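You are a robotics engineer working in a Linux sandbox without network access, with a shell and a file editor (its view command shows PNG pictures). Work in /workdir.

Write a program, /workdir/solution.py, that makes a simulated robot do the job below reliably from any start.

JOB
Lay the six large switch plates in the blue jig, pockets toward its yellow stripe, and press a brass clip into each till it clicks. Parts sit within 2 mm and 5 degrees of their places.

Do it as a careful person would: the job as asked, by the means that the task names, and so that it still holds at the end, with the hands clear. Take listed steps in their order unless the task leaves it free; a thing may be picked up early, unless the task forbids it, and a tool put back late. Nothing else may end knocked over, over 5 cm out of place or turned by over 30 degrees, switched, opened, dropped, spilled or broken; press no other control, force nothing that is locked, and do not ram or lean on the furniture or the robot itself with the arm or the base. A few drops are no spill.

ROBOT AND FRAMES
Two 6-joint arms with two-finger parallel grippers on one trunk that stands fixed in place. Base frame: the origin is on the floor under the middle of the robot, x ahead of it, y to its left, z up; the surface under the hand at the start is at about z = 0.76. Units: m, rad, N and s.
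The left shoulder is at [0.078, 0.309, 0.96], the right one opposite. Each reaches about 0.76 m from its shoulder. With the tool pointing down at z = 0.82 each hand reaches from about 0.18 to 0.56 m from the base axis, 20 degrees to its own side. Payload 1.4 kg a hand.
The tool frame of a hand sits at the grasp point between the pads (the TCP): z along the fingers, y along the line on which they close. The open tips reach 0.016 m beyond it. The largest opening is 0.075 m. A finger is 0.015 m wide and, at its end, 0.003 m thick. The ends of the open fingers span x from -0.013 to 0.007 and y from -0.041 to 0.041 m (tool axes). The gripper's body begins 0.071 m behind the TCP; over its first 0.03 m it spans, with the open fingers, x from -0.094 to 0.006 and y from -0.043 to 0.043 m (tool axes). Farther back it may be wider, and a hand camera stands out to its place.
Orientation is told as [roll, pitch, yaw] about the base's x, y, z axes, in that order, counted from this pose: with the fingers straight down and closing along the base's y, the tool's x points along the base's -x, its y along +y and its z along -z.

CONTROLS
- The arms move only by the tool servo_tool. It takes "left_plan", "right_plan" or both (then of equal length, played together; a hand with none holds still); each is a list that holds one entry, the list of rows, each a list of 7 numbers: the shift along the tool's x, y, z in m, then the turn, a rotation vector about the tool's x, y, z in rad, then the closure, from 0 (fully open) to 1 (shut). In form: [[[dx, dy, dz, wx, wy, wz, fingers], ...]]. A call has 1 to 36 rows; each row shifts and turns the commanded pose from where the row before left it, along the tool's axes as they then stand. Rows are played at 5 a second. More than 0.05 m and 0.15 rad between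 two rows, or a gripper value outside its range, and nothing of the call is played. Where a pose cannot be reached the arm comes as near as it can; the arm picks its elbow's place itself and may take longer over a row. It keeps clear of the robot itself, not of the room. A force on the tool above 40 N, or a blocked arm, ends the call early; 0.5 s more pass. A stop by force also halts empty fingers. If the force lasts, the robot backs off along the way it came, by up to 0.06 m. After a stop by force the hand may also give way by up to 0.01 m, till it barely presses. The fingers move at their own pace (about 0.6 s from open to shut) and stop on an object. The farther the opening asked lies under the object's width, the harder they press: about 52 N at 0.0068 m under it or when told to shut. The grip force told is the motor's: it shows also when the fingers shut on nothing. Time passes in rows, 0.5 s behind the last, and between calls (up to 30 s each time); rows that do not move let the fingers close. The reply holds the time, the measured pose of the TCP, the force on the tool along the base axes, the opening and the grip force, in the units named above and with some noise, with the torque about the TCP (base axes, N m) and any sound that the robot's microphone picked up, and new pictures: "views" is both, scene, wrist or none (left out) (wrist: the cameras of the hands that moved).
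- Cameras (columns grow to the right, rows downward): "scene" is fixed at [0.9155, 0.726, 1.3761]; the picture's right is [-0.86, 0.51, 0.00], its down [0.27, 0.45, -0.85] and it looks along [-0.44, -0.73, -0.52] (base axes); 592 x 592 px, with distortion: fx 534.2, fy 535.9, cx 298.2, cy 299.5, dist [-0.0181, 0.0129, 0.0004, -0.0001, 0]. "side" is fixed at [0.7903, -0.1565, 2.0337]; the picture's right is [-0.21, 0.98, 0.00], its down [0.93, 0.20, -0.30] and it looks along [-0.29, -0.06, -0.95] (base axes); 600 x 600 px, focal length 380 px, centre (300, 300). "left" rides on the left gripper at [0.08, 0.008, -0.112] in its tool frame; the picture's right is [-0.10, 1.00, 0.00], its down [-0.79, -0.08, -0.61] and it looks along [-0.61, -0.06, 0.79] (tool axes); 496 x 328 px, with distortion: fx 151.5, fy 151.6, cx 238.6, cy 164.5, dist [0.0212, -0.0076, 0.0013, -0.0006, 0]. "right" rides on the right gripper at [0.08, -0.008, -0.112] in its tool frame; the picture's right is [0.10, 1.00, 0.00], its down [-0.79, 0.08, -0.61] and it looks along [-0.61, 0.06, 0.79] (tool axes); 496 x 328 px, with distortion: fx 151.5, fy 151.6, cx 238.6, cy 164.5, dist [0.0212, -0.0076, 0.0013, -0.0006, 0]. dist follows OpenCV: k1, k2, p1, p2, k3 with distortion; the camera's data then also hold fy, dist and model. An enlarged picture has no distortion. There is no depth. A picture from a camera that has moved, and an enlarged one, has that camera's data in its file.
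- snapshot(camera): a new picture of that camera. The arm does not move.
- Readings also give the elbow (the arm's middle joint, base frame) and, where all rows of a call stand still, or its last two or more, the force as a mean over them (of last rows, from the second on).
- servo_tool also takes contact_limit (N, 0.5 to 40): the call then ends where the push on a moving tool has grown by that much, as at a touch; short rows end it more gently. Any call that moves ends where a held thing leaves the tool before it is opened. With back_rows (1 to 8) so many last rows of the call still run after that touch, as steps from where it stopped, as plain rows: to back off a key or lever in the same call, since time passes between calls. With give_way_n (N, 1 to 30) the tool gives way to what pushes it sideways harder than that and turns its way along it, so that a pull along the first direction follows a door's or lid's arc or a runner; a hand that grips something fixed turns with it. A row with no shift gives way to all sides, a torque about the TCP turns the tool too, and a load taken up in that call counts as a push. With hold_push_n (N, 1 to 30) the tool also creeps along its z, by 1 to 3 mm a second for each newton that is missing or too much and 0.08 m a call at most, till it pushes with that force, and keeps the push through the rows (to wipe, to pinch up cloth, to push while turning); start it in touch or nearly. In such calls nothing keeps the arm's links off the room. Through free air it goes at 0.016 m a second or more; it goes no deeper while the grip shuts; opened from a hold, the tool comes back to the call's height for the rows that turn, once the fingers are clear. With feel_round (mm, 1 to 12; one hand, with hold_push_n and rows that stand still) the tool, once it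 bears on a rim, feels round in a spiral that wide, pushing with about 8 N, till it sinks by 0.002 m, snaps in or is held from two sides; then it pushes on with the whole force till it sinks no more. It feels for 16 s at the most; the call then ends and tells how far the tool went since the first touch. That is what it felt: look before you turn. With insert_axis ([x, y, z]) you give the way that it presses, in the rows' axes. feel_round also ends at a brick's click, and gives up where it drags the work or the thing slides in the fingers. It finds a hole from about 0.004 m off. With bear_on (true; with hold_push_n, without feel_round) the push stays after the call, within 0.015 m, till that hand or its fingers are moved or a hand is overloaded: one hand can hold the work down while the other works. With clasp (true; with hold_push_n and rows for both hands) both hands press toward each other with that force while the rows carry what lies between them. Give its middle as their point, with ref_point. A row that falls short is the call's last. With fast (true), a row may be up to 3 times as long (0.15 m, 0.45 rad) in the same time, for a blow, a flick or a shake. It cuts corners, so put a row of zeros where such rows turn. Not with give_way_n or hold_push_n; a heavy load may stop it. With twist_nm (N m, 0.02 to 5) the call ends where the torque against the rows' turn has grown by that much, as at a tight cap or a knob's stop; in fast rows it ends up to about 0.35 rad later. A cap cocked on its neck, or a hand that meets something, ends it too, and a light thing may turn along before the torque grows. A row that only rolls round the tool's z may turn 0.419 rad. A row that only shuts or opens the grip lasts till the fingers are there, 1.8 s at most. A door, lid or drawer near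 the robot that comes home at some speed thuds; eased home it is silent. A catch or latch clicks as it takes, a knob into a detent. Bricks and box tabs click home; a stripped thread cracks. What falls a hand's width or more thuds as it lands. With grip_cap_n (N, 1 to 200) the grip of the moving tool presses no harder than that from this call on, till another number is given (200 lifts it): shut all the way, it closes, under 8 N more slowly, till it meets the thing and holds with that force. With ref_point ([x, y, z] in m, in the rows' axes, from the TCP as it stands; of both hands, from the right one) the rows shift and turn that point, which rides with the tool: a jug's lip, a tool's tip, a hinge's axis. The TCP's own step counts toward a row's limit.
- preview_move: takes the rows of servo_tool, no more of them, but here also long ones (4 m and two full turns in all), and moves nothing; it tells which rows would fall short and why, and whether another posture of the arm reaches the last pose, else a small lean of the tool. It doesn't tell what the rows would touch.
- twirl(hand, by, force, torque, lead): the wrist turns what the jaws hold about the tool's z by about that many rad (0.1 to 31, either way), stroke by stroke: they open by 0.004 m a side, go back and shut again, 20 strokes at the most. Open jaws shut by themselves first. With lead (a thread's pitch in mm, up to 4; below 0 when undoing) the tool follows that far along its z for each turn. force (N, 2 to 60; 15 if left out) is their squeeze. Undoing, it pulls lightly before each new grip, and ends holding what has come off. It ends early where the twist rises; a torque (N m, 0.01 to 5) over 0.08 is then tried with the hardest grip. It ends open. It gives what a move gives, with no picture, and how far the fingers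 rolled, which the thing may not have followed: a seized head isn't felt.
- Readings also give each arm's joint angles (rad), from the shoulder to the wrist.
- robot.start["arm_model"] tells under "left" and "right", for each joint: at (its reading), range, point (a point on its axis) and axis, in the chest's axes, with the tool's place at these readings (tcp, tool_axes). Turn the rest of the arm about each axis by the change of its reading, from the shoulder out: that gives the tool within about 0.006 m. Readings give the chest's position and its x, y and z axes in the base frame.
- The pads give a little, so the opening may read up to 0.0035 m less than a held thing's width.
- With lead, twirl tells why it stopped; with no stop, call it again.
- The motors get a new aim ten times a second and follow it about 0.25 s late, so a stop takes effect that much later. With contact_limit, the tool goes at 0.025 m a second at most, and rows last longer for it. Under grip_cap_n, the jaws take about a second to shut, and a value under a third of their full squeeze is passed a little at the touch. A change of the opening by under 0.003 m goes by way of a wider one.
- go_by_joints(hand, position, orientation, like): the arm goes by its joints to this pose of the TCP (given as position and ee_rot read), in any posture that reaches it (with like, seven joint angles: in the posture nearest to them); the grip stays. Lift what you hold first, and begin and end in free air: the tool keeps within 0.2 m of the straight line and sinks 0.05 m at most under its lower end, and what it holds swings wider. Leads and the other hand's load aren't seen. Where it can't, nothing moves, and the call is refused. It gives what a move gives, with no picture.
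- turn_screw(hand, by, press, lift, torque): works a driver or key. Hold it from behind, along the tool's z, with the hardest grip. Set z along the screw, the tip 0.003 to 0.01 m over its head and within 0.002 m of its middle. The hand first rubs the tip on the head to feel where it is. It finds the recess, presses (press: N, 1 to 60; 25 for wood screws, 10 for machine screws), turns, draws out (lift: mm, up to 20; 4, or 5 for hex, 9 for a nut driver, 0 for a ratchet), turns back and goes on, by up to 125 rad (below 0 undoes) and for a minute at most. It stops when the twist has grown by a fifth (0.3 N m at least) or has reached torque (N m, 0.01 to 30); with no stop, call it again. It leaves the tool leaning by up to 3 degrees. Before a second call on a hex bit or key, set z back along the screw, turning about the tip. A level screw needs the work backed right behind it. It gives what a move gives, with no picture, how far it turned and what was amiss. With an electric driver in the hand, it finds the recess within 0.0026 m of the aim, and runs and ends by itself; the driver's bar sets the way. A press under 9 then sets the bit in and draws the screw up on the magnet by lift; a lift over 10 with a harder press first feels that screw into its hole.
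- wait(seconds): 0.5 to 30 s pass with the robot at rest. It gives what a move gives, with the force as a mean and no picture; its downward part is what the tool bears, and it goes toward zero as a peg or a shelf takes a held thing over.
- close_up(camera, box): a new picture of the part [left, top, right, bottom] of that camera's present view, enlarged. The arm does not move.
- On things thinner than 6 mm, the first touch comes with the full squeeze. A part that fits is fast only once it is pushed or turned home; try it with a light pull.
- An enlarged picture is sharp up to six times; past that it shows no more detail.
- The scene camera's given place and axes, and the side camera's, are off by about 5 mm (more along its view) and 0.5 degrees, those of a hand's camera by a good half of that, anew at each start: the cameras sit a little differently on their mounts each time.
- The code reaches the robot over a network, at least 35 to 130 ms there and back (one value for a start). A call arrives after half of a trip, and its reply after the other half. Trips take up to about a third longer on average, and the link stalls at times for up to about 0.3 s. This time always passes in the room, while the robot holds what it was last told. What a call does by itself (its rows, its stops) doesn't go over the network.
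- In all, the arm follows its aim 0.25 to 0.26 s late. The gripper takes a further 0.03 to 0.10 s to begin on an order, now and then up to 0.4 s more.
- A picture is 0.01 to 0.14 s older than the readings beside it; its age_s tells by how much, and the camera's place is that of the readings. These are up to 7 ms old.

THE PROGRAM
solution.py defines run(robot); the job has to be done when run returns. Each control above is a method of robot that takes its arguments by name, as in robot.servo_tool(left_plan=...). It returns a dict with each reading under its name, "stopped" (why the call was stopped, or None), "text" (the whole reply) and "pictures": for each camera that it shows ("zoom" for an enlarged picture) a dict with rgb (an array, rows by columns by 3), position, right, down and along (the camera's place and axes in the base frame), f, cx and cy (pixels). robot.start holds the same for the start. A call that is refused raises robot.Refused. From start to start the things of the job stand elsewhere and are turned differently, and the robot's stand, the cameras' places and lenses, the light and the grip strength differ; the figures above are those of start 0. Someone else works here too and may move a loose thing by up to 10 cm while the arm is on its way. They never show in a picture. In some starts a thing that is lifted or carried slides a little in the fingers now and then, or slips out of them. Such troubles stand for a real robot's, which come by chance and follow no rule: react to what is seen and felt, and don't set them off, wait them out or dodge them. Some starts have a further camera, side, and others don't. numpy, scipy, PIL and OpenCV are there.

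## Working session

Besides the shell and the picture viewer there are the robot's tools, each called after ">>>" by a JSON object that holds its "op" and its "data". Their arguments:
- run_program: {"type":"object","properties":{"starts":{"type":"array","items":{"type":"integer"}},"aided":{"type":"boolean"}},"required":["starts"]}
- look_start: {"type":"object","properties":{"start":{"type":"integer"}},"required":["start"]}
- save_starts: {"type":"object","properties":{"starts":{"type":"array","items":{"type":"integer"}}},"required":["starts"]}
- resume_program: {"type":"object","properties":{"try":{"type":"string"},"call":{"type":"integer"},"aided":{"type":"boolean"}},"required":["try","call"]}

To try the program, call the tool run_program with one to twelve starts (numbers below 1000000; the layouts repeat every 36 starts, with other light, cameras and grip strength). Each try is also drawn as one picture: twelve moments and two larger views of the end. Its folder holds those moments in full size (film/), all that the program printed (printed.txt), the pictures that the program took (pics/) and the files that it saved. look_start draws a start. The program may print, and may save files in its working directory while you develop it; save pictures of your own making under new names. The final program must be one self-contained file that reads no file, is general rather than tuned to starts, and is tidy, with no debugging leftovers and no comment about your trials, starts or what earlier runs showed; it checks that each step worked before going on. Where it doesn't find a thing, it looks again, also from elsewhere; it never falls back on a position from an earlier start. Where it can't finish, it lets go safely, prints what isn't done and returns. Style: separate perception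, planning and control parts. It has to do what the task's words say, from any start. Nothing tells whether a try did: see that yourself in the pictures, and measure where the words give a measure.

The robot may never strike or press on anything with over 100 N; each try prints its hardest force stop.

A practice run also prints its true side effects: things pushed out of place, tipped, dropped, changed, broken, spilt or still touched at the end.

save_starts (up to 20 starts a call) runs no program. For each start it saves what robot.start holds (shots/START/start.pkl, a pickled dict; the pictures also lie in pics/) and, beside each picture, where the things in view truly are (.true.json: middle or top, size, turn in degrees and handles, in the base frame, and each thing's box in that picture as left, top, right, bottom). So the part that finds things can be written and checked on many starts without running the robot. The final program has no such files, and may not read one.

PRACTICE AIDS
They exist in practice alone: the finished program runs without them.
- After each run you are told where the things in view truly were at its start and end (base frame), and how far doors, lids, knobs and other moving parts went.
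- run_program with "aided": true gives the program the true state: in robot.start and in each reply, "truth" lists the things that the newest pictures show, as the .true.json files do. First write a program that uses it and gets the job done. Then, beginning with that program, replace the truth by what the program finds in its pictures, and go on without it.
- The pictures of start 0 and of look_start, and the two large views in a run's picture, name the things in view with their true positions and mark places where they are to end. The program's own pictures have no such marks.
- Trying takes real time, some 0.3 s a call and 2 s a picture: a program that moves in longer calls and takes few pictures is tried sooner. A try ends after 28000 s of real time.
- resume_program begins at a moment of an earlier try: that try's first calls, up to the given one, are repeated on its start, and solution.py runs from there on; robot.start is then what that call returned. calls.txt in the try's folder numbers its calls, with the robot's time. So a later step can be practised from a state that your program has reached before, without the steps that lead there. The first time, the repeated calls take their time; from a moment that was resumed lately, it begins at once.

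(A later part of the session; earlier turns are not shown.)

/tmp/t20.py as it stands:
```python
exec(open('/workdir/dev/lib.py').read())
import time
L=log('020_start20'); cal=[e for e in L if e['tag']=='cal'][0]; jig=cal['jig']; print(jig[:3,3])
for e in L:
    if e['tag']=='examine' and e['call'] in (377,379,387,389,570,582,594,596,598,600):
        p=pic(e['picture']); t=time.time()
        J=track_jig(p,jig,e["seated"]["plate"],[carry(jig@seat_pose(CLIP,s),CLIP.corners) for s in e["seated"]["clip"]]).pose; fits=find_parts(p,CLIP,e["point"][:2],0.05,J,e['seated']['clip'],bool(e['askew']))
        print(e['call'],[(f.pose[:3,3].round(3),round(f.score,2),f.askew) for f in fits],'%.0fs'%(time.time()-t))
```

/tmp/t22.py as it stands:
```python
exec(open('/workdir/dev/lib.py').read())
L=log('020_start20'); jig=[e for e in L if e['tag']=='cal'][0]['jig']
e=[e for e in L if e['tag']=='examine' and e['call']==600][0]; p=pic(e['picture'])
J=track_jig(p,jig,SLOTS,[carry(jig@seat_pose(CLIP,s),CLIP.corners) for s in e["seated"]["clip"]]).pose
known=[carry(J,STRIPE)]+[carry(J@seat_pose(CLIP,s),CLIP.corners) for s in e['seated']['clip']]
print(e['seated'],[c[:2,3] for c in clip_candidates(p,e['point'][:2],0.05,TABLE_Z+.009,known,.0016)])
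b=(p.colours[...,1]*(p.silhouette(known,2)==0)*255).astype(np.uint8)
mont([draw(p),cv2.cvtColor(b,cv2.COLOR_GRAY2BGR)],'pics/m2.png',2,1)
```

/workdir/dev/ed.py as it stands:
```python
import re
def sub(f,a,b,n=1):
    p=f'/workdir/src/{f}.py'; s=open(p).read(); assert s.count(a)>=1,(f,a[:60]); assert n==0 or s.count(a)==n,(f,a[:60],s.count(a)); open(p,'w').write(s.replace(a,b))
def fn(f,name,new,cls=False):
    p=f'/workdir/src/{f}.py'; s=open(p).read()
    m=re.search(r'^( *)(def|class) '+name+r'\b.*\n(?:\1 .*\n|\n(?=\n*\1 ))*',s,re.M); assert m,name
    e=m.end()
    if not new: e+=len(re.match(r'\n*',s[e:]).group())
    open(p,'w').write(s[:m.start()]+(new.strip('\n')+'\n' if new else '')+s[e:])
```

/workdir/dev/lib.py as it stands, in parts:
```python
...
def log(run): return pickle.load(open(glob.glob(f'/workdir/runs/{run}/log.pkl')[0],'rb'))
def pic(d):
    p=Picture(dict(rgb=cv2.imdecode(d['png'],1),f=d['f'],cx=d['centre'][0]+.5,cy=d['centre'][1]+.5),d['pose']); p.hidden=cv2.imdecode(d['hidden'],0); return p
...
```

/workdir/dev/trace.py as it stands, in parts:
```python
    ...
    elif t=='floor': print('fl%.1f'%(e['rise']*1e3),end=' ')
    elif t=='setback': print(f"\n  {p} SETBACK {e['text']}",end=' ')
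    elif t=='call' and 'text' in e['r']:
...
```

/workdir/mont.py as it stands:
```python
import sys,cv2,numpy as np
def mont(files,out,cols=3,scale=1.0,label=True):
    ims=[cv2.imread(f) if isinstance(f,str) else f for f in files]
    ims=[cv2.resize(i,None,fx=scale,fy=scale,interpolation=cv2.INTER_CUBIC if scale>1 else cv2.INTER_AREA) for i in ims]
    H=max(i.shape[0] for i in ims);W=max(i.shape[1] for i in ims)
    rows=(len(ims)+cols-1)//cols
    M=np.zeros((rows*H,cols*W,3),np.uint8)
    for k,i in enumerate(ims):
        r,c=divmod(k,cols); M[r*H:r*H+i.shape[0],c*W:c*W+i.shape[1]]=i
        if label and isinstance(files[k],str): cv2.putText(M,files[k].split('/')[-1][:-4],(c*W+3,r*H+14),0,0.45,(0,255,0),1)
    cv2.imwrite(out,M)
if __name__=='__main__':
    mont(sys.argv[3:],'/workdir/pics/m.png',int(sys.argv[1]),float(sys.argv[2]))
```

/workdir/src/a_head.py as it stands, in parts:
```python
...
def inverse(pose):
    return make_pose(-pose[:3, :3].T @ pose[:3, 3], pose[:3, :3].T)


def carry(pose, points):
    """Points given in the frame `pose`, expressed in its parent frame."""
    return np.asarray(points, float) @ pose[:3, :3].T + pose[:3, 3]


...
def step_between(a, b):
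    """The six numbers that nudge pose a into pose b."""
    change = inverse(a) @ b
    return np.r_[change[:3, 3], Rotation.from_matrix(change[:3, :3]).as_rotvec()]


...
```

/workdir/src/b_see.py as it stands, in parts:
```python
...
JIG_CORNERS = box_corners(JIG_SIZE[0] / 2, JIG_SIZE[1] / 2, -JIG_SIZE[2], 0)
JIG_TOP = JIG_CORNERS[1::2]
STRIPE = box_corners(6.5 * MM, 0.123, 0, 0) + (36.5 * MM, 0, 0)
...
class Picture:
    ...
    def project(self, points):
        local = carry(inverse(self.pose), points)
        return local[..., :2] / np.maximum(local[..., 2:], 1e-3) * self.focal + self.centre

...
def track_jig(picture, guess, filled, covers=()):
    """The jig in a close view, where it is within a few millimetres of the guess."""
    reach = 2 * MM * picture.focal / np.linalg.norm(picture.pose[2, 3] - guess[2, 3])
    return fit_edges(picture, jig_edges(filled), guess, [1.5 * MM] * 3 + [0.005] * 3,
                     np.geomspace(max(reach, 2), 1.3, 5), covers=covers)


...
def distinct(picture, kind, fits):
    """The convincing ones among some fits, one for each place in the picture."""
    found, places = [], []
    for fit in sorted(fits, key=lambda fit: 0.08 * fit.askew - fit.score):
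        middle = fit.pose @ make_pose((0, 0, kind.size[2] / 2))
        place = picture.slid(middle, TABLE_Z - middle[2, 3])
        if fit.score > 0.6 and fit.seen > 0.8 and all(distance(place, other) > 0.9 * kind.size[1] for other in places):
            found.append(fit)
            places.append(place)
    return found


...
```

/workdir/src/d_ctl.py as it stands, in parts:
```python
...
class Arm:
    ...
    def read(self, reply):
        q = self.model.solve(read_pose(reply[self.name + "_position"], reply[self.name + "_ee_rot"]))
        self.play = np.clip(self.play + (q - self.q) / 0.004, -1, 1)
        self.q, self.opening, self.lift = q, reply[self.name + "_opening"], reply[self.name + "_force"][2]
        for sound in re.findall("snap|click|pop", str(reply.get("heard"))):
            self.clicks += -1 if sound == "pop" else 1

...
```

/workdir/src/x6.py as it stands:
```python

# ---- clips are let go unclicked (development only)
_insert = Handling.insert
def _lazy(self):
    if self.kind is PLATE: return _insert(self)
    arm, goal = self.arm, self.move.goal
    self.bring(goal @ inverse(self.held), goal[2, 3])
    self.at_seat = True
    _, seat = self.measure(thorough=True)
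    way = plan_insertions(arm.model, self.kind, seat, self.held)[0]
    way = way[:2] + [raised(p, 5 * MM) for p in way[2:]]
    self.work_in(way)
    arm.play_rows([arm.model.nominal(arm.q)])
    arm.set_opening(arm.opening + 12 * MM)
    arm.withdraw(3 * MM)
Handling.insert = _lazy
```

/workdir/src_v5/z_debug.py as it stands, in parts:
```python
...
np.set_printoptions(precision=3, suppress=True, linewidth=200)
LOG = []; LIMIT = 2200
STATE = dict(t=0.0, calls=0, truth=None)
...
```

View /workdir/pics/m2.png

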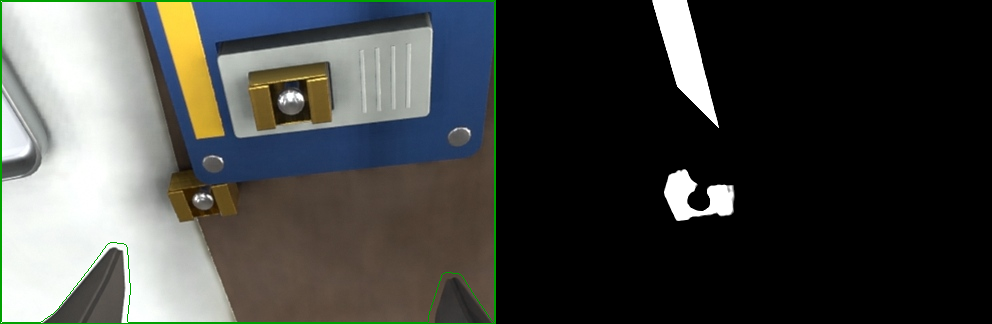

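View /workdir/pics/m.png

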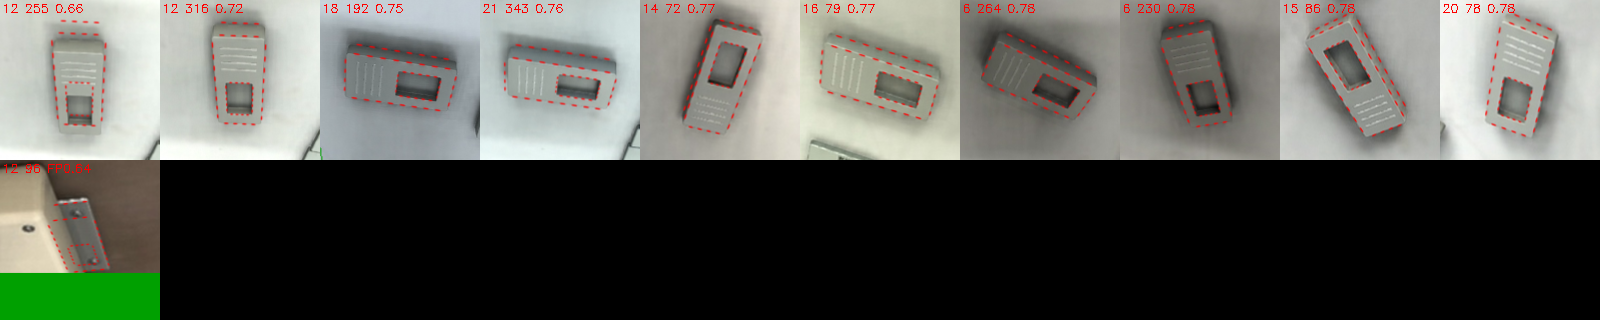

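```bash
cd /workdir && python3 /tmp/names.py && grep -c "def push_clip\|def sight_jig\|def without" solution.py
```

```text
unused globals []
stored never read set()
unknown attrs set()
3
```

```bash
cd /workdir && cat > /tmp/e3.py <<'E'
exec(open('/workdir/dev/ed.py').read())
fn('b_see','silhouette','''    def before_lens(self, corners):
        """Corners of that part of a convex solid which lies in front of the camera."""
        corners = np.asarray(corners)
        depth = carry(inverse(self.pose), corners)[:, 2] - 0.02
        cuts = [corners[i] + (corners[j] - corners[i]) * depth[i] / (depth[i] - depth[j])
                for i in np.flatnonzero(depth > 0) for j in np.flatnonzero(depth <= 0)]
        return np.array([*corners[depth > 0], *cuts])

    def silhouette(self, solids, margin):
        """Mask of some convex solids, each given by its corners, widened by `margin` pixels."""
        mask = np.zeros_like(self.hidden)
        for corners in filter(len, map(self.before_lens, solids)):
            hull = cv2.convexHull(np.round(self.project(corners)).astype(np.int32))
            cv2.fillConvexPoly(mask, hull, 1)
            cv2.polylines(mask, [hull], True, 1, 2 * int(margin) + 1)
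        return mask
''')
sub('b_see','''        if fit.score > 0.6 and fit.seen > 0.8 and all(''','''        convincing = fit.score > (0.6 if fit.askew else 0.67) and fit.seen > 0.8
        if convincing and all(''')
E
python3 /tmp/e3.py; python3 /tmp/t20.py | tail -3; python3 /tmp/t22.py; python3 dev/det4.py clip $(ls runs|grep ^020); python3 dev/det4.py plate $(ls runs|grep ^020)
```

```text
596 [(array([0.441, 0.091, 0.76 ]), np.float64(0.85), False)] 3s
598 [(array([0.441, 0.092, 0.759]), np.float64(0.89), False)] 1s
600 [(array([0.443, 0.09 , 0.76 ]), np.float64(0.82), False)] 2s
{'plate': {0, 1, 2, 3, 4, 5}, 'clip': {2, 3, 4, 5}} [array([0.445, 0.085]), array([0.431, 0.087])]
tp 218 [0.688 0.733 0.789 0.913] fp 0 [] miss 0 time 3.089484049639571
Still running in the background as job /tmp/bash_jobs.1000/ec7bbbd4cb9c (pid 4242).
```

```bash
cd /workdir && sed -i 's|    if self.kind is PLATE: return _insert(self)|    if self.kind is PLATE or len(_lazies) >= 2: return _insert(self)\n    _lazies.append(1)|; s|^_insert = Handling.insert|_insert = Handling.insert; _lazies = []|' src/x6.py && sed -i 's/LIMIT = 2200/LIMIT = 2800/' src/z_debug.py && python3 build.py x5 x6 && python3 /tmp/names.py && sed -i "s|    elif t=='setback'|    elif t=='push': print('PUSH',f(e['miss']*1e3),end=' ')\n    elif t=='drop': print('DROP',f(e['pose'][:3,3],3),end=' ')\n    elif t=='setback'|" dev/trace.py; sleep 60; cat /tmp/bash_jobs.1000/ec7bbbd4cb9c/stdout | tail -2
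```

```text
unused globals []
stored never read set()
unknown attrs set()
{'plate': {0, 1, 2, 3, 4, 5}, 'clip': {2, 3, 4, 5}} [array([0.445, 0.085]), array([0.431, 0.087])]
tp 218 [0.688 0.733 0.789 0.913] fp 0 [] miss 0 time 3.089484049639571
```

```bash
cd /workdir && tail -1 /tmp/bash_jobs.1000/ec7bbbd4cb9c/stdout; cat > /tmp/t23.py <<'E'
exec(open('/workdir/dev/lib.py').read())
import time
L=log('020_start20'); jig=[e for e in L if e['tag']=='cal'][0]['jig']
ts=[]
for e in L:
    if e['tag']=='examine' and e['call']<130:
        p=pic(e['picture']); t=time.time(); m=p.silhouette([carry(jig,JIG_TOP),carry(jig,STRIPE),carry(jig,JIG_CORNERS)],12); a=time.time()-t
        t=time.time(); f=track_jig(p,jig,()); ts.append((a,time.time()-t,m.mean(),f.seen,*step_between(jig,f.pose)[:3]*1e3))
print(np.array(ts))
E
python3 /tmp/t23.py
```

```text
tp 165 [0.717 0.758 0.779 0.935] fp 0 [] miss 1 time 2.090824279440455
[[ 0.002  0.036  0.     0.     0.     0.     0.   ]
 [ 0.001  0.029  0.     0.     0.     0.     0.   ]
 [ 0.001  0.031  0.18   0.224  0.917 -0.766  0.322]
 [ 0.001  0.033  0.187  0.241  1.506  0.     0.291]
 [ 0.001  0.033  0.47   0.638 -0.767 -0.883 -0.08 ]
 [ 0.001  0.03   0.35   0.446  0.151 -0.079 -0.4  ]
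 [ 0.001  0.031  0.     0.     0.     0.     0.   ]
 [ 0.001  0.031  0.     0.     0.     0.     0.   ]
 [ 0.001  0.03   0.     0.     0.     0.     0.   ]
 [ 0.001  0.032  0.     0.     0.     0.     0.   ]
 [ 0.001  0.03   0.     0.     0.     0.     0.   ]
 [ 0.001  0.029  0.217  0.373  0.395 -2.087 -0.873]
 [ 0.001  0.028  0.     0.     0.     0.     0.   ]
 [ 0.001  0.029  0.     0.     0.     0.     0.   ]
 [ 0.001  0.031  0.     0.     0.     0.     0.   ]
 [ 0.001  0.03   0.     0.     0.     0.     0.   ]
 [ 0.001  0.031  0.     0.     0.     0.     0.   ]
 [ 0.001  0.03   0.     0.     0.     0.     0.   ]
 [ 0.001  0.038  0.039  0.047  0.685  0.174  0.088]
 [ 0.001  0.032  0.063  0.07   1.764  0.417  0.776]
 [ 0.001  0.029  0.343  0.537  0.876 -0.145  0.769]
 [ 0.001  0.029  0.099  0.186  0.15   0.283 -0.125]
 [ 0.001  0.026  0.     0.     0.     0.     0.   ]
 [ 0.001  0.032  0.     0.     0.     0.     0.   ]
 [ 0.001  0.029  0.     0.     0.     0.     0.   ]
 [ 0.002  0.031  0.     0.     0.     0.     0.   ]
 [ 0.001  0.028  0.     0.     0.     0.     0.   ]
 [ 0.001  0.032  0.23   0.4   -0.421  0.798 -0.907]
 [ 0.001  0.033  0.     0.     0.     0.     0.   ]
 [ 0.001  0.03   0.     0.     0.     0.     0.   ]
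 [ 0.001  0.031  0.     0.     0.     0.     0.   ]
 [ 0.     0.026  0.     0.     0.     0.     0.   ]
 [ 0.001  0.029  0.     0.     0.     0.     0.   ]]
```

>>> {"op": "run_program", "data": {"starts": [20,23,24,26,27,28,29,31]}}

```text
start 20: the program ran to its end; ended at 2805 s after 974 calls; force stops 0; side effects: none; picture: runs/021_start20/film.png
truly, at the start (base frame, m): large switch plate middle [0.497, -0.235, 0.765], turned 8.0 degrees; large switch plate middle [0.435, -0.325, 0.765], turned 14.0 degrees; large switch plate middle [0.57, -0.351, 0.765], turned -177.0 degrees; large switch plate middle [0.459, -0.41, 0.765], turned 165.0 degrees; large switch plate middle [0.597, -0.515, 0.765], turned 140.0 degrees; large switch plate middle [0.558, -0.439, 0.765], turned -25.0 degrees; brass contact clip middle [0.309, 0.282, 0.766], turned 158.0 degrees; brass contact clip middle [0.445, 0.287, 0.766], turned 49.0 degrees; brass contact clip middle [0.466, 0.209, 0.766], turned -148.0 degrees; brass contact clip middle [0.507, 0.325, 0.766], turned 72.0 degrees; brass contact clip middle [0.44, 0.095, 0.766], turned 3.0 degrees; brass contact clip middle [0.593, 0.114, 0.766], turned -162.0 degrees; steel clip dish middle [0.53, 0.025, 0.765], turned 94.0 degrees; moulded switch plate middle [0.649, 0.096, 0.762], turned -56.0 degrees; moulded switch plate middle [0.666, 0.083, 0.767], turned -96.0 degrees; moulded switch plate middle [0.664, 0.031, 0.767], turned -148.0 degrees
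truly, at the end (base frame, m): large switch plate middle [0.395, -0.029, 0.773], turned 0.0 degrees; large switch plate middle [0.395, -0.113, 0.773], turned 0.0 degrees; large switch plate middle [0.395, 0.014, 0.773], turned -180.0 degrees; large switch plate middle [0.395, -0.07, 0.773], turned 0.0 degrees; large switch plate middle [0.395, -0.155, 0.773], turned 0.0 degrees; large switch plate middle [0.395, 0.055, 0.773], turned 0.0 degrees; brass contact clip middle [0.404, -0.155, 0.779], turned 180.0 degrees; brass contact clip middle [0.405, 0.055, 0.779], turned 0.0 degrees; brass contact clip middle [0.404, -0.113, 0.779], turned -180.0 degrees; brass contact clip middle [0.405, -0.07, 0.779], turned 0.0 degrees; brass contact clip middle [0.404, -0.029, 0.779], turned 1.0 degrees; brass contact clip middle [0.475, 0.07, 0.766], turned -119.0 degrees; contact clip middle [0.529, 0.028, 0.765], turned -156.0 degrees; contact clip middle [0.521, 0.011, 0.765], turned -129.0 degrees; contact clip middle [0.534, 0.01, 0.765], turned -99.0 degrees; steel clip dish middle [0.539, 0.015, 0.765], turned 99.0 degrees
truly, parts that move: press lever turns from 0 (shut) to 95 (open) degrees: -0 at the start, -0 to -0 on the way, -0 at the end; pliers handle turns from 0 (shut) to 17 (open) degrees: 0 at the start, 0 to 0 on the way, 0 at the end; press ram slides from 0 (shut) to 62 (open) mm: -0 at the start, -0 to -0 on the way, -0 at the end; probe arm turns from -48 (shut) to 0 (open) degrees: -48 at the start, -48 to -48 on the way, -48 at the end
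Setback: dropped on purpose.
Setback: dropped on purpose.
Setback: a plate is no longer where it was.
Setback: a plate is no longer where it was.
Setback: the clip has popped up and does not click in again.
Setback: dropped on purpose.
Setback: dropped on purpose.
Setback: the clip does not stand free on the table.
Setback: the clip does not go into its seat.
Setback: the clip does not go into its seat.
Setback: the clip does not go into its seat.
 arm.rise(0.08)
    ~~~~~~~~^^^^^^
  File "solution.py", line 1413, in rise
    self.travel(plan_lift(self.model, self.pose, lack), rest=0)
    ~~~~~~~~~~~^^^^^^^^^^^^^^^^^^^^^^^^^^^^^^^^^^^^^^^^^^^^^^^^
  File "solution.py", line 1407, in travel
    self.follow([self.model.motors(pose) for pose in way], rest)
    ~~~~~~~~~~~^^^^^^^^^^^^^^^^^^^^^^^^^^^^^^^^^^^^^^^^^^^^^^^^^
  File "solution.py", line 1394, in follow
    self.play_rows(aims, rest)
    ~~~~~~~~~~~~~~^^^^^^^^^^^^
  File "solution.py", line 1381, in play_rows
    reply = self.call(self.robot.servo_tool, **{self.name + "_plan": [rows[first:first + self.MOST_ROWS]]})
  File "solution.py", line 1345, in call
    return control(**arguments)
  File "solution.py", line 2111, in g
    if STATE['t'] > LIMIT: raise KeyError('debug time limit')
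                           ^^^^^^^^^^^^^^^^^^^^^^^^^^^^^^^^^^
KeyError: 'debug time limit'

t 2805 calls 974 cpu 796

start 23: the program ran to its end; ended at 2801 s after 813 calls; force stops 0; side effects: brass clip is still touched; picture: runs/021_start23/film.png
truly, at the start (base frame, m): large switch plate middle [0.524, -0.292, 0.765], turned 124.0 degrees; large switch plate middle [0.437, -0.148, 0.765], turned 19.0 degrees; large switch plate middle [0.558, -0.22, 0.765], turned 0.0 degrees; large switch plate middle [0.623, -0.372, 0.765], turned -161.0 degrees; large switch plate middle [0.542, -0.063, 0.765], turned -57.0 degrees; large switch plate middle [0.527, -0.377, 0.765], turned 24.0 degrees; brass contact clip middle [0.637, 0.336, 0.766], turned -169.0 degrees; brass contact clip middle [0.466, 0.401, 0.766], turned 80.0 degrees; brass contact clip middle [0.482, 0.254, 0.766], turned 68.0 degrees; brass contact clip middle [0.504, 0.034, 0.766], turned -142.0 degrees; brass contact clip middle [0.595, -0.006, 0.766], turned 42.0 degrees; brass contact clip middle [0.597, 0.301, 0.766], turned -109.0 degrees; contact clip middle [0.513, 0.12, 0.765], turned -134.0 degrees; contact clip middle [0.51, 0.092, 0.765], turned 129.0 degrees; contact clip middle [0.516, 0.104, 0.765], turned 108.0 degrees; contact clip middle [0.522, 0.136, 0.765], turned -161.0 degrees
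truly, at the end (base frame, m): large switch plate middle [0.395, -0.013, 0.773], turned 0.0 degrees; large switch plate middle [0.395, -0.055, 0.773], turned 0.0 degrees; large switch plate middle [0.395, 0.155, 0.773], turned 0.0 degrees; large switch plate middle [0.395, 0.071, 0.773], turned 0.0 degrees; large switch plate middle [0.395, 0.113, 0.773], turned 0.0 degrees; large switch plate middle [0.395, 0.029, 0.773], turned 0.0 degrees; brass contact clip middle [0.637, 0.336, 0.766], turned -169.0 degrees; brass contact clip middle [0.404, 0.155, 0.779], turned 0.0 degrees; brass contact clip middle [0.404, 0.113, 0.779], turned 0.0 degrees; brass contact clip middle [0.271, 0.109, 0.796], turned 137.0 degrees; brass contact clip middle [0.595, -0.006, 0.766], turned 42.0 degrees; brass contact clip middle [0.597, 0.301, 0.766], turned -109.0 degrees; contact clip middle [0.51, 0.092, 0.765], turned 129.0 degrees; contact clip middle [0.513, 0.12, 0.765], turned -134.0 degrees; contact clip middle [0.516, 0.104, 0.765], turned 108.0 degrees; contact clip middle [0.522, 0.136, 0.765], turned -161.0 degrees
truly, parts that move: press lever turns from 0 (shut) to 95 (open) degrees: -0 at the start, -0 to -0 on the way, -0 at the end; press ram slides from 0 (shut) to 62 (open) mm: -0 at the start, -0 to -0 on the way, -0 at the end; probe arm turns from -48 (shut) to 0 (open) degrees: -48 at the start, -48 to -48 on the way, -48 at the end
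Setback: dropped on purpose.
Setback: dropped on purpose.
Setback: the clip does not sit in its seat.
Setback: dropped on purpose.
Setback: the clip is not under the hand.
Setback: the clip is not under the hand.
Setback: the clip is not under the hand.
Setback: the clip is not under the hand.
Setback: the left arm stopped: out of reach.
Setback: something is in the way under the clip.
Setback: the clip is not under the hand.
Setback: the fingers do not get down beside the clip.
Setback: something is in the way under the clip.
a>
    self.insist(lambda: self.bench.park(arm))
                        ~~~~~~~~~~~~~~~^^^^^
  File "solution.py", line 1542, in park
    arm.release()
    ~~~~~~~~~~~^^
  File "solution.py", line 1441, in release
    self.ease()
    ~~~~~~~~~^^
  File "solution.py", line 1430, in ease
    self.play_rows(between(self.aim, raised(self.model.nominal(self.q), -8 * MM), 8 * MM, 0.05))
    ~~~~~~~~~~~~~~^^^^^^^^^^^^^^^^^^^^^^^^^^^^^^^^^^^^^^^^^^^^^^^^^^^^^^^^^^^^^^^^^^^^^^^^^^^^^^
  File "solution.py", line 1381, in play_rows
    reply = self.call(self.robot.servo_tool, **{self.name + "_plan": [rows[first:first + self.MOST_ROWS]]})
  File "solution.py", line 1345, in call
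    return control(**arguments)
  File "solution.py", line 2111, in g
    if STATE['t'] > LIMIT: raise KeyError('debug time limit')
                           ^^^^^^^^^^^^^^^^^^^^^^^^^^^^^^^^^^
KeyError: 'debug time limit'

t 2801 calls 813 cpu 957

start 24: the program ran to its end; ended at 2818 s after 814 calls; force stops 0; side effects: none; picture: runs/021_start24/film.png
truly, at the start (base frame, m): large switch plate middle [0.615, -0.359, 0.765], turned -131.0 degrees; large switch plate middle [0.442, -0.292, 0.765], turned 6.0 degrees; large switch plate middle [0.486, -0.391, 0.765], turned 116.0 degrees; large switch plate middle [0.521, -0.226, 0.765], turned 140.0 degrees; large switch plate middle [0.479, -0.072, 0.765], turned -65.0 degrees; large switch plate middle [0.553, -0.081, 0.765], turned -25.0 degrees; brass contact clip middle [0.627, 0.222, 0.766], turned -67.0 degrees; brass contact clip middle [0.405, 0.192, 0.766], turned 72.0 degrees; brass contact clip middle [0.439, 0.16, 0.766], turned -85.0 degrees; brass contact clip middle [0.579, 0.178, 0.766], turned 11.0 degrees; brass contact clip middle [0.508, 0.251, 0.766], turned -44.0 degrees; brass contact clip middle [0.609, 0.296, 0.766], turned -101.0 degrees; contact clip middle [0.51, 0.042, 0.765], turned 129.0 degrees; contact clip middle [0.527, 0.04, 0.765], turned 106.0 degrees; contact clip middle [0.516, 0.054, 0.765], turned 108.0 degrees; contact clip middle [0.513, 0.07, 0.765], turned -134.0 degrees
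truly, at the end (base frame, m): large switch plate middle [0.395, 0.063, 0.773], turned 0.0 degrees; large switch plate middle [0.395, -0.105, 0.773], turned 0.0 degrees; large switch plate middle [0.395, -0.063, 0.773], turned 0.0 degrees; large switch plate middle [0.395, 0.021, 0.773], turned 0.0 degrees; large switch plate middle [0.395, -0.021, 0.773], turned 0.0 degrees; large switch plate middle [0.395, 0.105, 0.773], turned 0.0 degrees; brass contact clip middle [0.627, 0.222, 0.766], turned -67.0 degrees; brass contact clip middle [0.334, 0.239, 0.766], turned -101.0 degrees; brass contact clip middle [0.301, -0.043, 0.766], turned -56.0 degrees; brass contact clip middle [0.579, 0.178, 0.766], turned 11.0 degrees; brass contact clip middle [0.508, 0.251, 0.766], turned -44.0 degrees; brass contact clip middle [0.609, 0.296, 0.766], turned -101.0 degrees; contact clip middle [0.51, 0.042, 0.765], turned 129.0 degrees; contact clip middle [0.516, 0.054, 0.765], turned 108.0 degrees; contact clip middle [0.513, 0.07, 0.765], turned -134.0 degrees; contact clip middle [0.527, 0.04, 0.765], turned 106.0 degrees
truly, parts that move: press lever turns from 0 (shut) to 95 (open) degrees: -0 at the start, -0 to -0 on the way, -0 at the end; press ram slides from 0 (shut) to 62 (open) mm: -0 at the start, -0 to -0 on the way, -0 at the end; probe arm turns from -48 (shut) to 0 (open) degrees: -48 at the start, -48 to -48 on the way, -48 at the end
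Setback: the plate does not go into its seat.
Setback: dropped on purpose.
Setback: a plate is no longer where it was.
Setback: the clip has popped up and does not click in again.
Setback: something is in the way under the clip.
Setback: the fingers did not close on the clip.
Setback: a clip is no longer where it was.
Setback: a clip is no longer where it was.
Setback: the clip has popped up and does not click in again.
The plate of slot 6 is not in its seat.
Setback: a clip is no longer where it was.
Setback: a clip is no longer where it was.
Setback: a clip is no longer where it was.
Setback: the fingers did not close on the clip.
Setback: a clip is no longer where it was.
 arm.rise(0.08)
    ~~~~~~~~^^^^^^
  File "solution.py", line 1413, in rise
    self.travel(plan_lift(self.model, self.pose, lack), rest=0)
    ~~~~~~~~~~~^^^^^^^^^^^^^^^^^^^^^^^^^^^^^^^^^^^^^^^^^^^^^^^^
  File "solution.py", line 1407, in travel
    self.follow([self.model.motors(pose) for pose in way], rest)
    ~~~~~~~~~~~^^^^^^^^^^^^^^^^^^^^^^^^^^^^^^^^^^^^^^^^^^^^^^^^^
  File "solution.py", line 1394, in follow
    self.play_rows(aims, rest)
    ~~~~~~~~~~~~~~^^^^^^^^^^^^
  File "solution.py", line 1381, in play_rows
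    reply = self.call(self.robot.servo_tool, **{self.name + "_plan": [rows[first:first + self.MOST_ROWS]]})
  File "solution.py", line 1345, in call
    return control(**arguments)
  File "solution.py", line 2111, in g
    if STATE['t'] > LIMIT: raise KeyError('debug time limit')
                           ^^^^^^^^^^^^^^^^^^^^^^^^^^^^^^^^^^
KeyError: 'debug time limit'

t 2818 calls 814 cpu 1170

start 26: the program ran to its end; ended at 2804 s after 767 calls; force stops 0; side effects: none; picture: runs/021_start26/film.png
truly, at the start (base frame, m): large switch plate middle [0.486, -0.057, 0.765], turned -96.0 degrees; large switch plate middle [0.436, -0.27, 0.765], turned 7.0 degrees; large switch plate middle [0.6, -0.455, 0.765], turned -169.0 degrees; large switch plate middle [0.537, -0.11, 0.765], turned 87.0 degrees; large switch plate middle [0.507, -0.192, 0.765], turned -22.0 degrees; large switch plate middle [0.567, -0.325, 0.765], turned -57.0 degrees; brass contact clip middle [0.468, 0.32, 0.766], turned 173.0 degrees; brass contact clip middle [0.453, 0.193, 0.766], turned -143.0 degrees; brass contact clip middle [0.504, 0.216, 0.766], turned 106.0 degrees; brass contact clip middle [0.45, 0.357, 0.766], turned -9.0 degrees; brass contact clip middle [0.57, 0.263, 0.766], turned -140.0 degrees; brass contact clip middle [0.489, 0.4, 0.766], turned -112.0 degrees; steel clip dish middle [0.53, 0.075, 0.765], turned 94.0 degrees; moulded switch plate middle [0.649, 0.145, 0.762], turned -56.0 degrees; moulded switch plate middle [0.666, 0.132, 0.767], turned -96.0 degrees; moulded switch plate middle [0.653, -0.057, 0.762], turned -63.0 degrees
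truly, at the end (base frame, m): large switch plate middle [0.395, 0.021, 0.773], turned 0.0 degrees; large switch plate middle [0.395, -0.105, 0.773], turned 0.0 degrees; large switch plate middle [0.395, -0.063, 0.773], turned 0.0 degrees; large switch plate middle [0.395, 0.063, 0.773], turned 0.0 degrees; large switch plate middle [0.395, -0.021, 0.773], turned 0.0 degrees; large switch plate middle [0.395, 0.105, 0.773], turned 0.0 degrees; brass contact clip middle [0.404, -0.105, 0.779], turned 0.0 degrees; brass contact clip middle [0.42, 0.073, 0.784], turned -169.0 degrees; brass contact clip middle [0.504, 0.216, 0.766], turned 106.0 degrees; brass contact clip middle [0.405, 0.105, 0.779], turned 0.0 degrees; brass contact clip middle [0.57, 0.263, 0.766], turned -140.0 degrees; brass contact clip middle [0.489, 0.4, 0.766], turned -112.0 degrees; contact clip middle [0.522, 0.086, 0.765], turned -161.0 degrees; steel clip dish middle [0.53, 0.075, 0.765], turned 94.0 degrees; moulded switch plate middle [0.649, 0.145, 0.762], turned -56.0 degrees; moulded switch plate middle [0.664, 0.081, 0.767], turned -148.0 degrees
truly, parts that move: press lever turns from 0 (shut) to 95 (open) degrees: -0 at the start, -0 to -0 on the way, -0 at the end; press ram slides from 0 (shut) to 62 (open) mm: -0 at the start, -0 to -0 on the way, -0 at the end; probe arm turns from -48 (shut) to 0 (open) degrees: -48 at the start, -48 to -48 on the way, -48 at the end; pliers handle turns from 0 (shut) to 17 (open) degrees: 0 at the start, 0 to 0 on the way, 0 at the end
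Setback: dropped on purpose.
Setback: dropped on purpose.
Setback: the clip has popped up and does not click in again.
Setback: the clip is not under the hand.
Setback: the fingers do not get down beside the clip.
Setback: a clip is no longer where it was.
Setback: the clip is not under the hand.
Setback: the clip is not under the hand.
Setback: the fingers did not close on the clip.
Setback: the fingers did not close on the clip.
Setback: the fingers did not close on the clip.
Setback: a clip is no longer where it was.
Setback: a clip is no longer where it was.
Setback: the fingers did not close on the clip.
Setback: a clip is no longer where it was.
Setback: the fingers did not close on the clip.
Setback: dropped on purpose.
 arm.rise(0.08)
    ~~~~~~~~^^^^^^
  File "solution.py", line 1413, in rise
    self.travel(plan_lift(self.model, self.pose, lack), rest=0)
    ~~~~~~~~~~~^^^^^^^^^^^^^^^^^^^^^^^^^^^^^^^^^^^^^^^^^^^^^^^^
  File "solution.py", line 1407, in travel
    self.follow([self.model.motors(pose) for pose in way], rest)
    ~~~~~~~~~~~^^^^^^^^^^^^^^^^^^^^^^^^^^^^^^^^^^^^^^^^^^^^^^^^^
  File "solution.py", line 1394, in follow
    self.play_rows(aims, rest)
    ~~~~~~~~~~~~~~^^^^^^^^^^^^
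  File "solution.py", line 1381, in play_rows
    reply = self.call(self.robot.servo_tool, **{self.name + "_plan": [rows[first:first + self.MOST_ROWS]]})
  File "solution.py", line 1345, in call
    return control(**arguments)
  File "solution.py", line 2111, in g
    if STATE['t'] > LIMIT: raise KeyError('debug time limit')
                           ^^^^^^^^^^^^^^^^^^^^^^^^^^^^^^^^^^
KeyError: 'debug time limit'

t 2804 calls 767 cpu 1277

start 27: the program ran to its end; ended at 1514 s after 602 calls; force stops 0; side effects: none; picture: runs/021_start27/film.png
truly, at the start (base frame, m): large switch plate middle [0.539, -0.037, 0.765], turned 104.0 degrees; large switch plate middle [0.436, -0.193, 0.765], turned 0.0 degrees; large switch plate middle [0.58, -0.199, 0.765], turned 77.0 degrees; large switch plate middle [0.514, -0.239, 0.765], turned -176.0 degrees; large switch plate middle [0.445, -0.415, 0.765], turned 54.0 degrees; large switch plate middle [0.544, -0.331, 0.765], turned -104.0 degrees; brass contact clip middle [0.296, 0.2, 0.766], turned 71.0 degrees; brass contact clip middle [0.434, 0.361, 0.766], turned 92.0 degrees; brass contact clip middle [0.582, 0.277, 0.766], turned -145.0 degrees; brass contact clip middle [0.478, 0.306, 0.766], turned -38.0 degrees; brass contact clip middle [0.595, 0.172, 0.766], turned 139.0 degrees; brass contact clip middle [0.541, 0.172, 0.766], turned -97.0 degrees; contact clip middle [0.522, 0.086, 0.765], turned -161.0 degrees; contact clip middle [0.513, 0.07, 0.765], turned -134.0 degrees; contact clip middle [0.542, 0.092, 0.765], turned 171.0 degrees; contact clip middle [0.526, 0.068, 0.765], turned -104.0 degrees
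truly, at the end (base frame, m): large switch plate middle [0.395, -0.021, 0.773], turned 0.0 degrees; large switch plate middle [0.395, 0.021, 0.773], turned 0.0 degrees; large switch plate middle [0.395, 0.063, 0.773], turned 0.0 degrees; large switch plate middle [0.395, 0.105, 0.773], turned 0.0 degrees; large switch plate middle [0.395, -0.105, 0.773], turned 0.0 degrees; large switch plate middle [0.395, -0.063, 0.773], turned 0.0 degrees; brass contact clip middle [0.405, 0.021, 0.779], turned 0.0 degrees; brass contact clip middle [0.405, 0.105, 0.779], turned 0.0 degrees; brass contact clip middle [0.405, -0.021, 0.779], turned 180.0 degrees; brass contact clip middle [0.404, 0.063, 0.779], turned 0.0 degrees; brass contact clip middle [0.405, -0.063, 0.779], turned 180.0 degrees; brass contact clip middle [0.405, -0.105, 0.779], turned 0.0 degrees; press lever middle [0.566, -0.721, 1.047], turned to -0.0 degrees (shut 0.0, open 95.0); microfibre cloth middle [0.308, -0.788, 0.763]
truly, parts that move: press lever turns from 0 (shut) to 95 (open) degrees: -0 at the start, -0 to -0 on the way, -0 at the end; press ram slides from 0 (shut) to 62 (open) mm: -0 at the start, -0 to -0 on the way, -0 at the end; probe arm turns from -48 (shut) to 0 (open) degrees: -48 at the start, -48 to -48 on the way, -48 at the end
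Setback: the plate is not under the hand.
Setback: a plate is no longer where it was.
Setback: dropped on purpose.
Setback: dropped on purpose.
Setback: dropped on purpose.
All six plates are in the jig with their clips clicked in.
t 1514 calls 602 cpu 288

start 28: the program ran to its end; ended at 2805 s after 689 calls; force stops 0; side effects: none; picture: runs/021_start28/film.png
truly, at the start (base frame, m): large switch plate middle [0.518, -0.219, 0.765], turned 12.0 degrees; large switch plate middle [0.433, -0.322, 0.765], turned 18.0 degrees; large switch plate middle [0.562, -0.118, 0.765], turned -60.0 degrees; large switch plate middle [0.551, -0.416, 0.765], turned -166.0 degrees; large switch plate middle [0.474, -0.461, 0.765], turned 27.0 degrees; large switch plate middle [0.534, -0.318, 0.765], turned -55.0 degrees; brass contact clip middle [0.546, 0.153, 0.766], turned 179.0 degrees; brass contact clip middle [0.315, 0.06, 0.766], turned -45.0 degrees; brass contact clip middle [0.455, -0.007, 0.766], turned 75.0 degrees; brass contact clip middle [0.457, -0.142, 0.766], turned -141.0 degrees; brass contact clip middle [0.507, 0.21, 0.766], turned -53.0 degrees; brass contact clip middle [0.492, 0.127, 0.766], turned -4.0 degrees; steel clip dish middle [0.53, 0.025, 0.765], turned 94.0 degrees; assembled switch plate middle [0.63, -0.27, 0.762], turned 85.0 degrees; assembled switch plate middle [0.624, -0.308, 0.762], turned 84.0 degrees; assembled switch plate middle [0.639, -0.233, 0.762], turned 85.0 degrees
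truly, at the end (base frame, m): large switch plate middle [0.395, -0.029, 0.773], turned 0.0 degrees; large switch plate middle [0.395, -0.113, 0.773], turned 0.0 degrees; large switch plate middle [0.395, 0.013, 0.773], turned 0.0 degrees; large switch plate middle [0.395, -0.155, 0.773], turned 0.0 degrees; large switch plate middle [0.395, -0.071, 0.773], turned 0.0 degrees; large switch plate middle [0.395, 0.055, 0.773], turned 0.0 degrees; brass contact clip middle [0.546, 0.153, 0.766], turned 179.0 degrees; brass contact clip middle [0.494, -0.089, 0.766], turned -64.0 degrees; brass contact clip middle [0.455, -0.007, 0.766], turned 75.0 degrees; brass contact clip middle [0.457, -0.142, 0.766], turned -141.0 degrees; brass contact clip middle [0.507, 0.21, 0.766], turned -53.0 degrees; brass contact clip middle [0.492, 0.127, 0.766], turned -4.0 degrees; steel clip dish middle [0.53, 0.025, 0.765], turned 94.0 degrees; moulded switch plate middle [0.649, 0.095, 0.762], turned -56.0 degrees; moulded switch plate middle [0.664, 0.031, 0.767], turned -148.0 degrees; moulded switch plate middle [0.666, 0.082, 0.767], turned -96.0 degrees
truly, parts that move: press lever turns from 0 (shut) to 95 (open) degrees: -0 at the start, -0 to -0 on the way, -0 at the end; pliers handle turns from 0 (shut) to 17 (open) degrees: 0 at the start, 0 to 0 on the way, 0 at the end; press ram slides from 0 (shut) to 62 (open) mm: -0 at the start, -0 to -0 on the way, -0 at the end; probe arm turns from -48 (shut) to 0 (open) degrees: -48 at the start, -48 to -48 on the way, -48 at the end
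Setback: dropped on purpose.
Setback: the plate is not under the hand.
Setback: a plate is no longer where it was.
Setback: a plate is no longer where it was.
Setback: dropped on purpose.
Setback: the fingers do not get down beside the plate.
Setback: the clip does not sit in its seat.
Setback: the fingers did not close on the clip.
Setback: a clip is no longer where it was.
Setback: a clip is no longer where it was.
Setback: the clip is not under the hand.
Setback: the fingers did not close on the clip.
Setback: the clip is not under the hand.
Setback: a clip is no longer where it was.
Setback: a clip is no longer where it was.
Setback: the fingers did not close on the clip.
h.park(arm))
                        ~~~~~~~~~~~~~~~^^^^^
  File "solution.py", line 1545, in park
    arm.swing(park_joints(arm.side))
    ~~~~~~~~~^^^^^^^^^^^^^^^^^^^^^^^
  File "solution.py", line 1399, in swing
    self.follow([self.q + (q - self.q) * (i + 1) / count for i in range(count)])
    ~~~~~~~~~~~^^^^^^^^^^^^^^^^^^^^^^^^^^^^^^^^^^^^^^^^^^^^^^^^^^^^^^^^^^^^^^^^^
  File "solution.py", line 1394, in follow
    self.play_rows(aims, rest)
    ~~~~~~~~~~~~~~^^^^^^^^^^^^
  File "solution.py", line 1381, in play_rows
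    reply = self.call(self.robot.servo_tool, **{self.name + "_plan": [rows[first:first + self.MOST_ROWS]]})
  File "solution.py", line 1345, in call
    return control(**arguments)
  File "solution.py", line 2111, in g
    if STATE['t'] > LIMIT: raise KeyError('debug time limit')
                           ^^^^^^^^^^^^^^^^^^^^^^^^^^^^^^^^^^
KeyError: 'debug time limit'

t 2805 calls 689 cpu 1422

start 29: the program ran to its end; ended at 2803 s after 705 calls; force stops 0; side effects: none; picture: runs/021_start29/film.png
truly, at the start (base frame, m): large switch plate middle [0.464, 0.052, 0.765], turned 71.0 degrees; large switch plate middle [0.441, -0.129, 0.765], turned 13.0 degrees; large switch plate middle [0.543, -0.384, 0.765], turned 145.0 degrees; large switch plate middle [0.53, 0.011, 0.765], turned -118.0 degrees; large switch plate middle [0.487, -0.203, 0.765], turned -134.0 degrees; large switch plate middle [0.506, -0.103, 0.765], turned -100.0 degrees; brass contact clip middle [0.667, 0.384, 0.766], turned 14.0 degrees; brass contact clip middle [0.518, 0.323, 0.766], turned -20.0 degrees; brass contact clip middle [0.535, 0.386, 0.766], turned 74.0 degrees; brass contact clip middle [0.47, 0.41, 0.766], turned -38.0 degrees; brass contact clip middle [0.575, 0.302, 0.766], turned 41.0 degrees; brass contact clip middle [0.471, 0.327, 0.766], turned 172.0 degrees; press lever middle [0.566, -0.621, 1.047], turned to -0.0 degrees (shut 0.0, open 95.0); microfibre cloth middle [0.307, -0.688, 0.763]; press ram middle [0.63, -0.664, 0.96], slid to -0.0 (shut 0.0, open 0.062); assembled switch plate middle [0.624, -0.158, 0.762], turned 84.0 degrees
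truly, at the end (base frame, m): large switch plate middle [0.395, 0.163, 0.773], turned 0.0 degrees; large switch plate middle [0.395, 0.037, 0.773], turned 0.0 degrees; large switch plate middle [0.395, -0.005, 0.773], turned 0.0 degrees; large switch plate middle [0.395, 0.205, 0.773], turned 0.0 degrees; large switch plate middle [0.395, 0.079, 0.773], turned 0.0 degrees; large switch plate middle [0.395, 0.121, 0.773], turned 0.0 degrees; brass contact clip middle [0.667, 0.384, 0.766], turned 14.0 degrees; brass contact clip middle [0.518, 0.323, 0.766], turned -20.0 degrees; brass contact clip middle [0.484, 0.052, 0.766], turned 90.0 degrees; brass contact clip middle [0.404, 0.205, 0.779], turned 0.0 degrees; brass contact clip middle [0.575, 0.302, 0.766], turned 41.0 degrees; brass contact clip middle [0.405, 0.163, 0.779], turned -180.0 degrees; contact clip middle [0.51, 0.142, 0.765], turned 129.0 degrees; contact clip middle [0.527, 0.14, 0.765], turned 106.0 degrees; contact clip middle [0.516, 0.154, 0.765], turned 108.0 degrees; contact clip middle [0.536, 0.148, 0.765], turned 109.0 degrees
truly, parts that move: press lever turns from 0 (shut) to 95 (open) degrees: -0 at the start, -0 to -0 on the way, -0 at the end; press ram slides from 0 (shut) to 62 (open) mm: -0 at the start, -0 to -0 on the way, -0 at the end; probe arm turns from -48 (shut) to 0 (open) degrees: -48 at the start, -48 to -48 on the way, -48 at the end
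Setback: the clip does not sit in its seat.
Setback: the fingers did not close on the clip.
Setback: a clip is no longer where it was.
Setback: dropped on purpose.
Setback: the clip is not under the hand.
Setback: the fingers did not close on the clip.
Setback: a clip is no longer where it was.
Setback: the clip is not under the hand.
Setback: a clip is no longer where it was.
Setback: the fingers did not close on the clip.
Setback: a clip is no longer where it was.
Setback: the fingers did not close on the clip.
Setback: the clip is not under the hand.
Setback: a clip is no longer where it was.
Setback: the fingers did not close on the clip.
Setback: a clip is no longer where it was.
Setback: the fingers did not close on the clip.
Setback: a clip is no longer where it was.
Setback: the clip is not under the hand.
Setback: the clip is not under the hand.
 arm.rise(0.08)
    ~~~~~~~~^^^^^^
  File "solution.py", line 1413, in rise
    self.travel(plan_lift(self.model, self.pose, lack), rest=0)
    ~~~~~~~~~~~^^^^^^^^^^^^^^^^^^^^^^^^^^^^^^^^^^^^^^^^^^^^^^^^
  File "solution.py", line 1407, in travel
    self.follow([self.model.motors(pose) for pose in way], rest)
    ~~~~~~~~~~~^^^^^^^^^^^^^^^^^^^^^^^^^^^^^^^^^^^^^^^^^^^^^^^^^
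  File "solution.py", line 1394, in follow
    self.play_rows(aims, rest)
    ~~~~~~~~~~~~~~^^^^^^^^^^^^
  File "solution.py", line 1381, in play_rows
    reply = self.call(self.robot.servo_tool, **{self.name + "_plan": [rows[first:first + self.MOST_ROWS]]})
  File "solution.py", line 1345, in call
    return control(**arguments)
  File "solution.py", line 2111, in g
    if STATE['t'] > LIMIT: raise KeyError('debug time limit')
                           ^^^^^^^^^^^^^^^^^^^^^^^^^^^^^^^^^^
KeyError: 'debug time limit'

t 2803 calls 705 cpu 1401

start 31: the program ran to its end; ended at 1955 s after 806 calls; force stops 0; side effects: none; picture: runs/021_start31/film.png
truly, at the start (base frame, m): large switch plate middle [0.517, 0.033, 0.765], turned -119.0 degrees; large switch plate middle [0.439, -0.219, 0.765], turned 14.0 degrees; large switch plate middle [0.463, -0.304, 0.765], turned 59.0 degrees; large switch plate middle [0.614, -0.224, 0.765], turned -78.0 degrees; large switch plate middle [0.564, -0.107, 0.765], turned -140.0 degrees; large switch plate middle [0.603, -0.311, 0.765], turned -150.0 degrees; brass contact clip middle [0.657, 0.435, 0.766], turned -40.0 degrees; brass contact clip middle [0.372, 0.27, 0.766], turned -180.0 degrees; brass contact clip middle [0.445, 0.412, 0.766], turned 0.0 degrees; brass contact clip middle [0.443, -0.092, 0.766], turned 60.0 degrees; brass contact clip middle [0.602, -0.049, 0.766], turned 93.0 degrees; brass contact clip middle [0.551, 0.401, 0.766], turned -13.0 degrees; contact clip middle [0.513, 0.17, 0.765], turned -134.0 degrees; contact clip middle [0.522, 0.186, 0.765], turned -161.0 degrees; contact clip middle [0.516, 0.154, 0.765], turned 108.0 degrees; contact clip middle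 [0.51, 0.142, 0.765], turned 129.0 degrees
truly, at the end (base frame, m): large switch plate middle [0.395, 0.205, 0.773], turned 0.0 degrees; large switch plate middle [0.395, -0.005, 0.773], turned 0.0 degrees; large switch plate middle [0.395, 0.037, 0.773], turned 0.0 degrees; large switch plate middle [0.395, 0.121, 0.773], turned 0.0 degrees; large switch plate middle [0.395, 0.163, 0.773], turned 0.0 degrees; large switch plate middle [0.395, 0.079, 0.773], turned 0.0 degrees; brass contact clip middle [0.405, 0.121, 0.779], turned 180.0 degrees; brass contact clip middle [0.404, 0.079, 0.779], turned -180.0 degrees; brass contact clip middle [0.404, 0.205, 0.779], turned 0.0 degrees; brass contact clip middle [0.404, -0.005, 0.779], turned -1.0 degrees; brass contact clip middle [0.405, 0.037, 0.779], turned 180.0 degrees; brass contact clip middle [0.405, 0.163, 0.779], turned 0.0 degrees; microfibre cloth middle [0.307, -0.688, 0.763]; press lever middle [0.566, -0.621, 1.047], turned to -0.0 degrees (shut 0.0, open 95.0); press ram middle [0.63, -0.664, 0.96], slid to -0.0 (shut 0.0, open 0.062)
truly, parts that move: press lever turns from 0 (shut) to 95 (open) degrees: -0 at the start, -0 to -0 on the way, -0 at the end; press ram slides from 0 (shut) to 62 (open) mm: -0 at the start, -0 to -0 on the way, -0 at the end; probe arm turns from -48 (shut) to 0 (open) degrees: -48 at the start, -48 to -48 on the way, -48 at the end
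Setback: dropped on purpose.
Setback: dropped on purpose.
Setback: the clip does not sit in its seat.
Setback: dropped on purpose.
Setback: dropped on purpose.
Setback: the clip does not sit in its seat.
The plate of slot 2 is not in its seat.
All six plates are in the jig with their clips clicked in.
t 1955 calls 806 cpu 413
```

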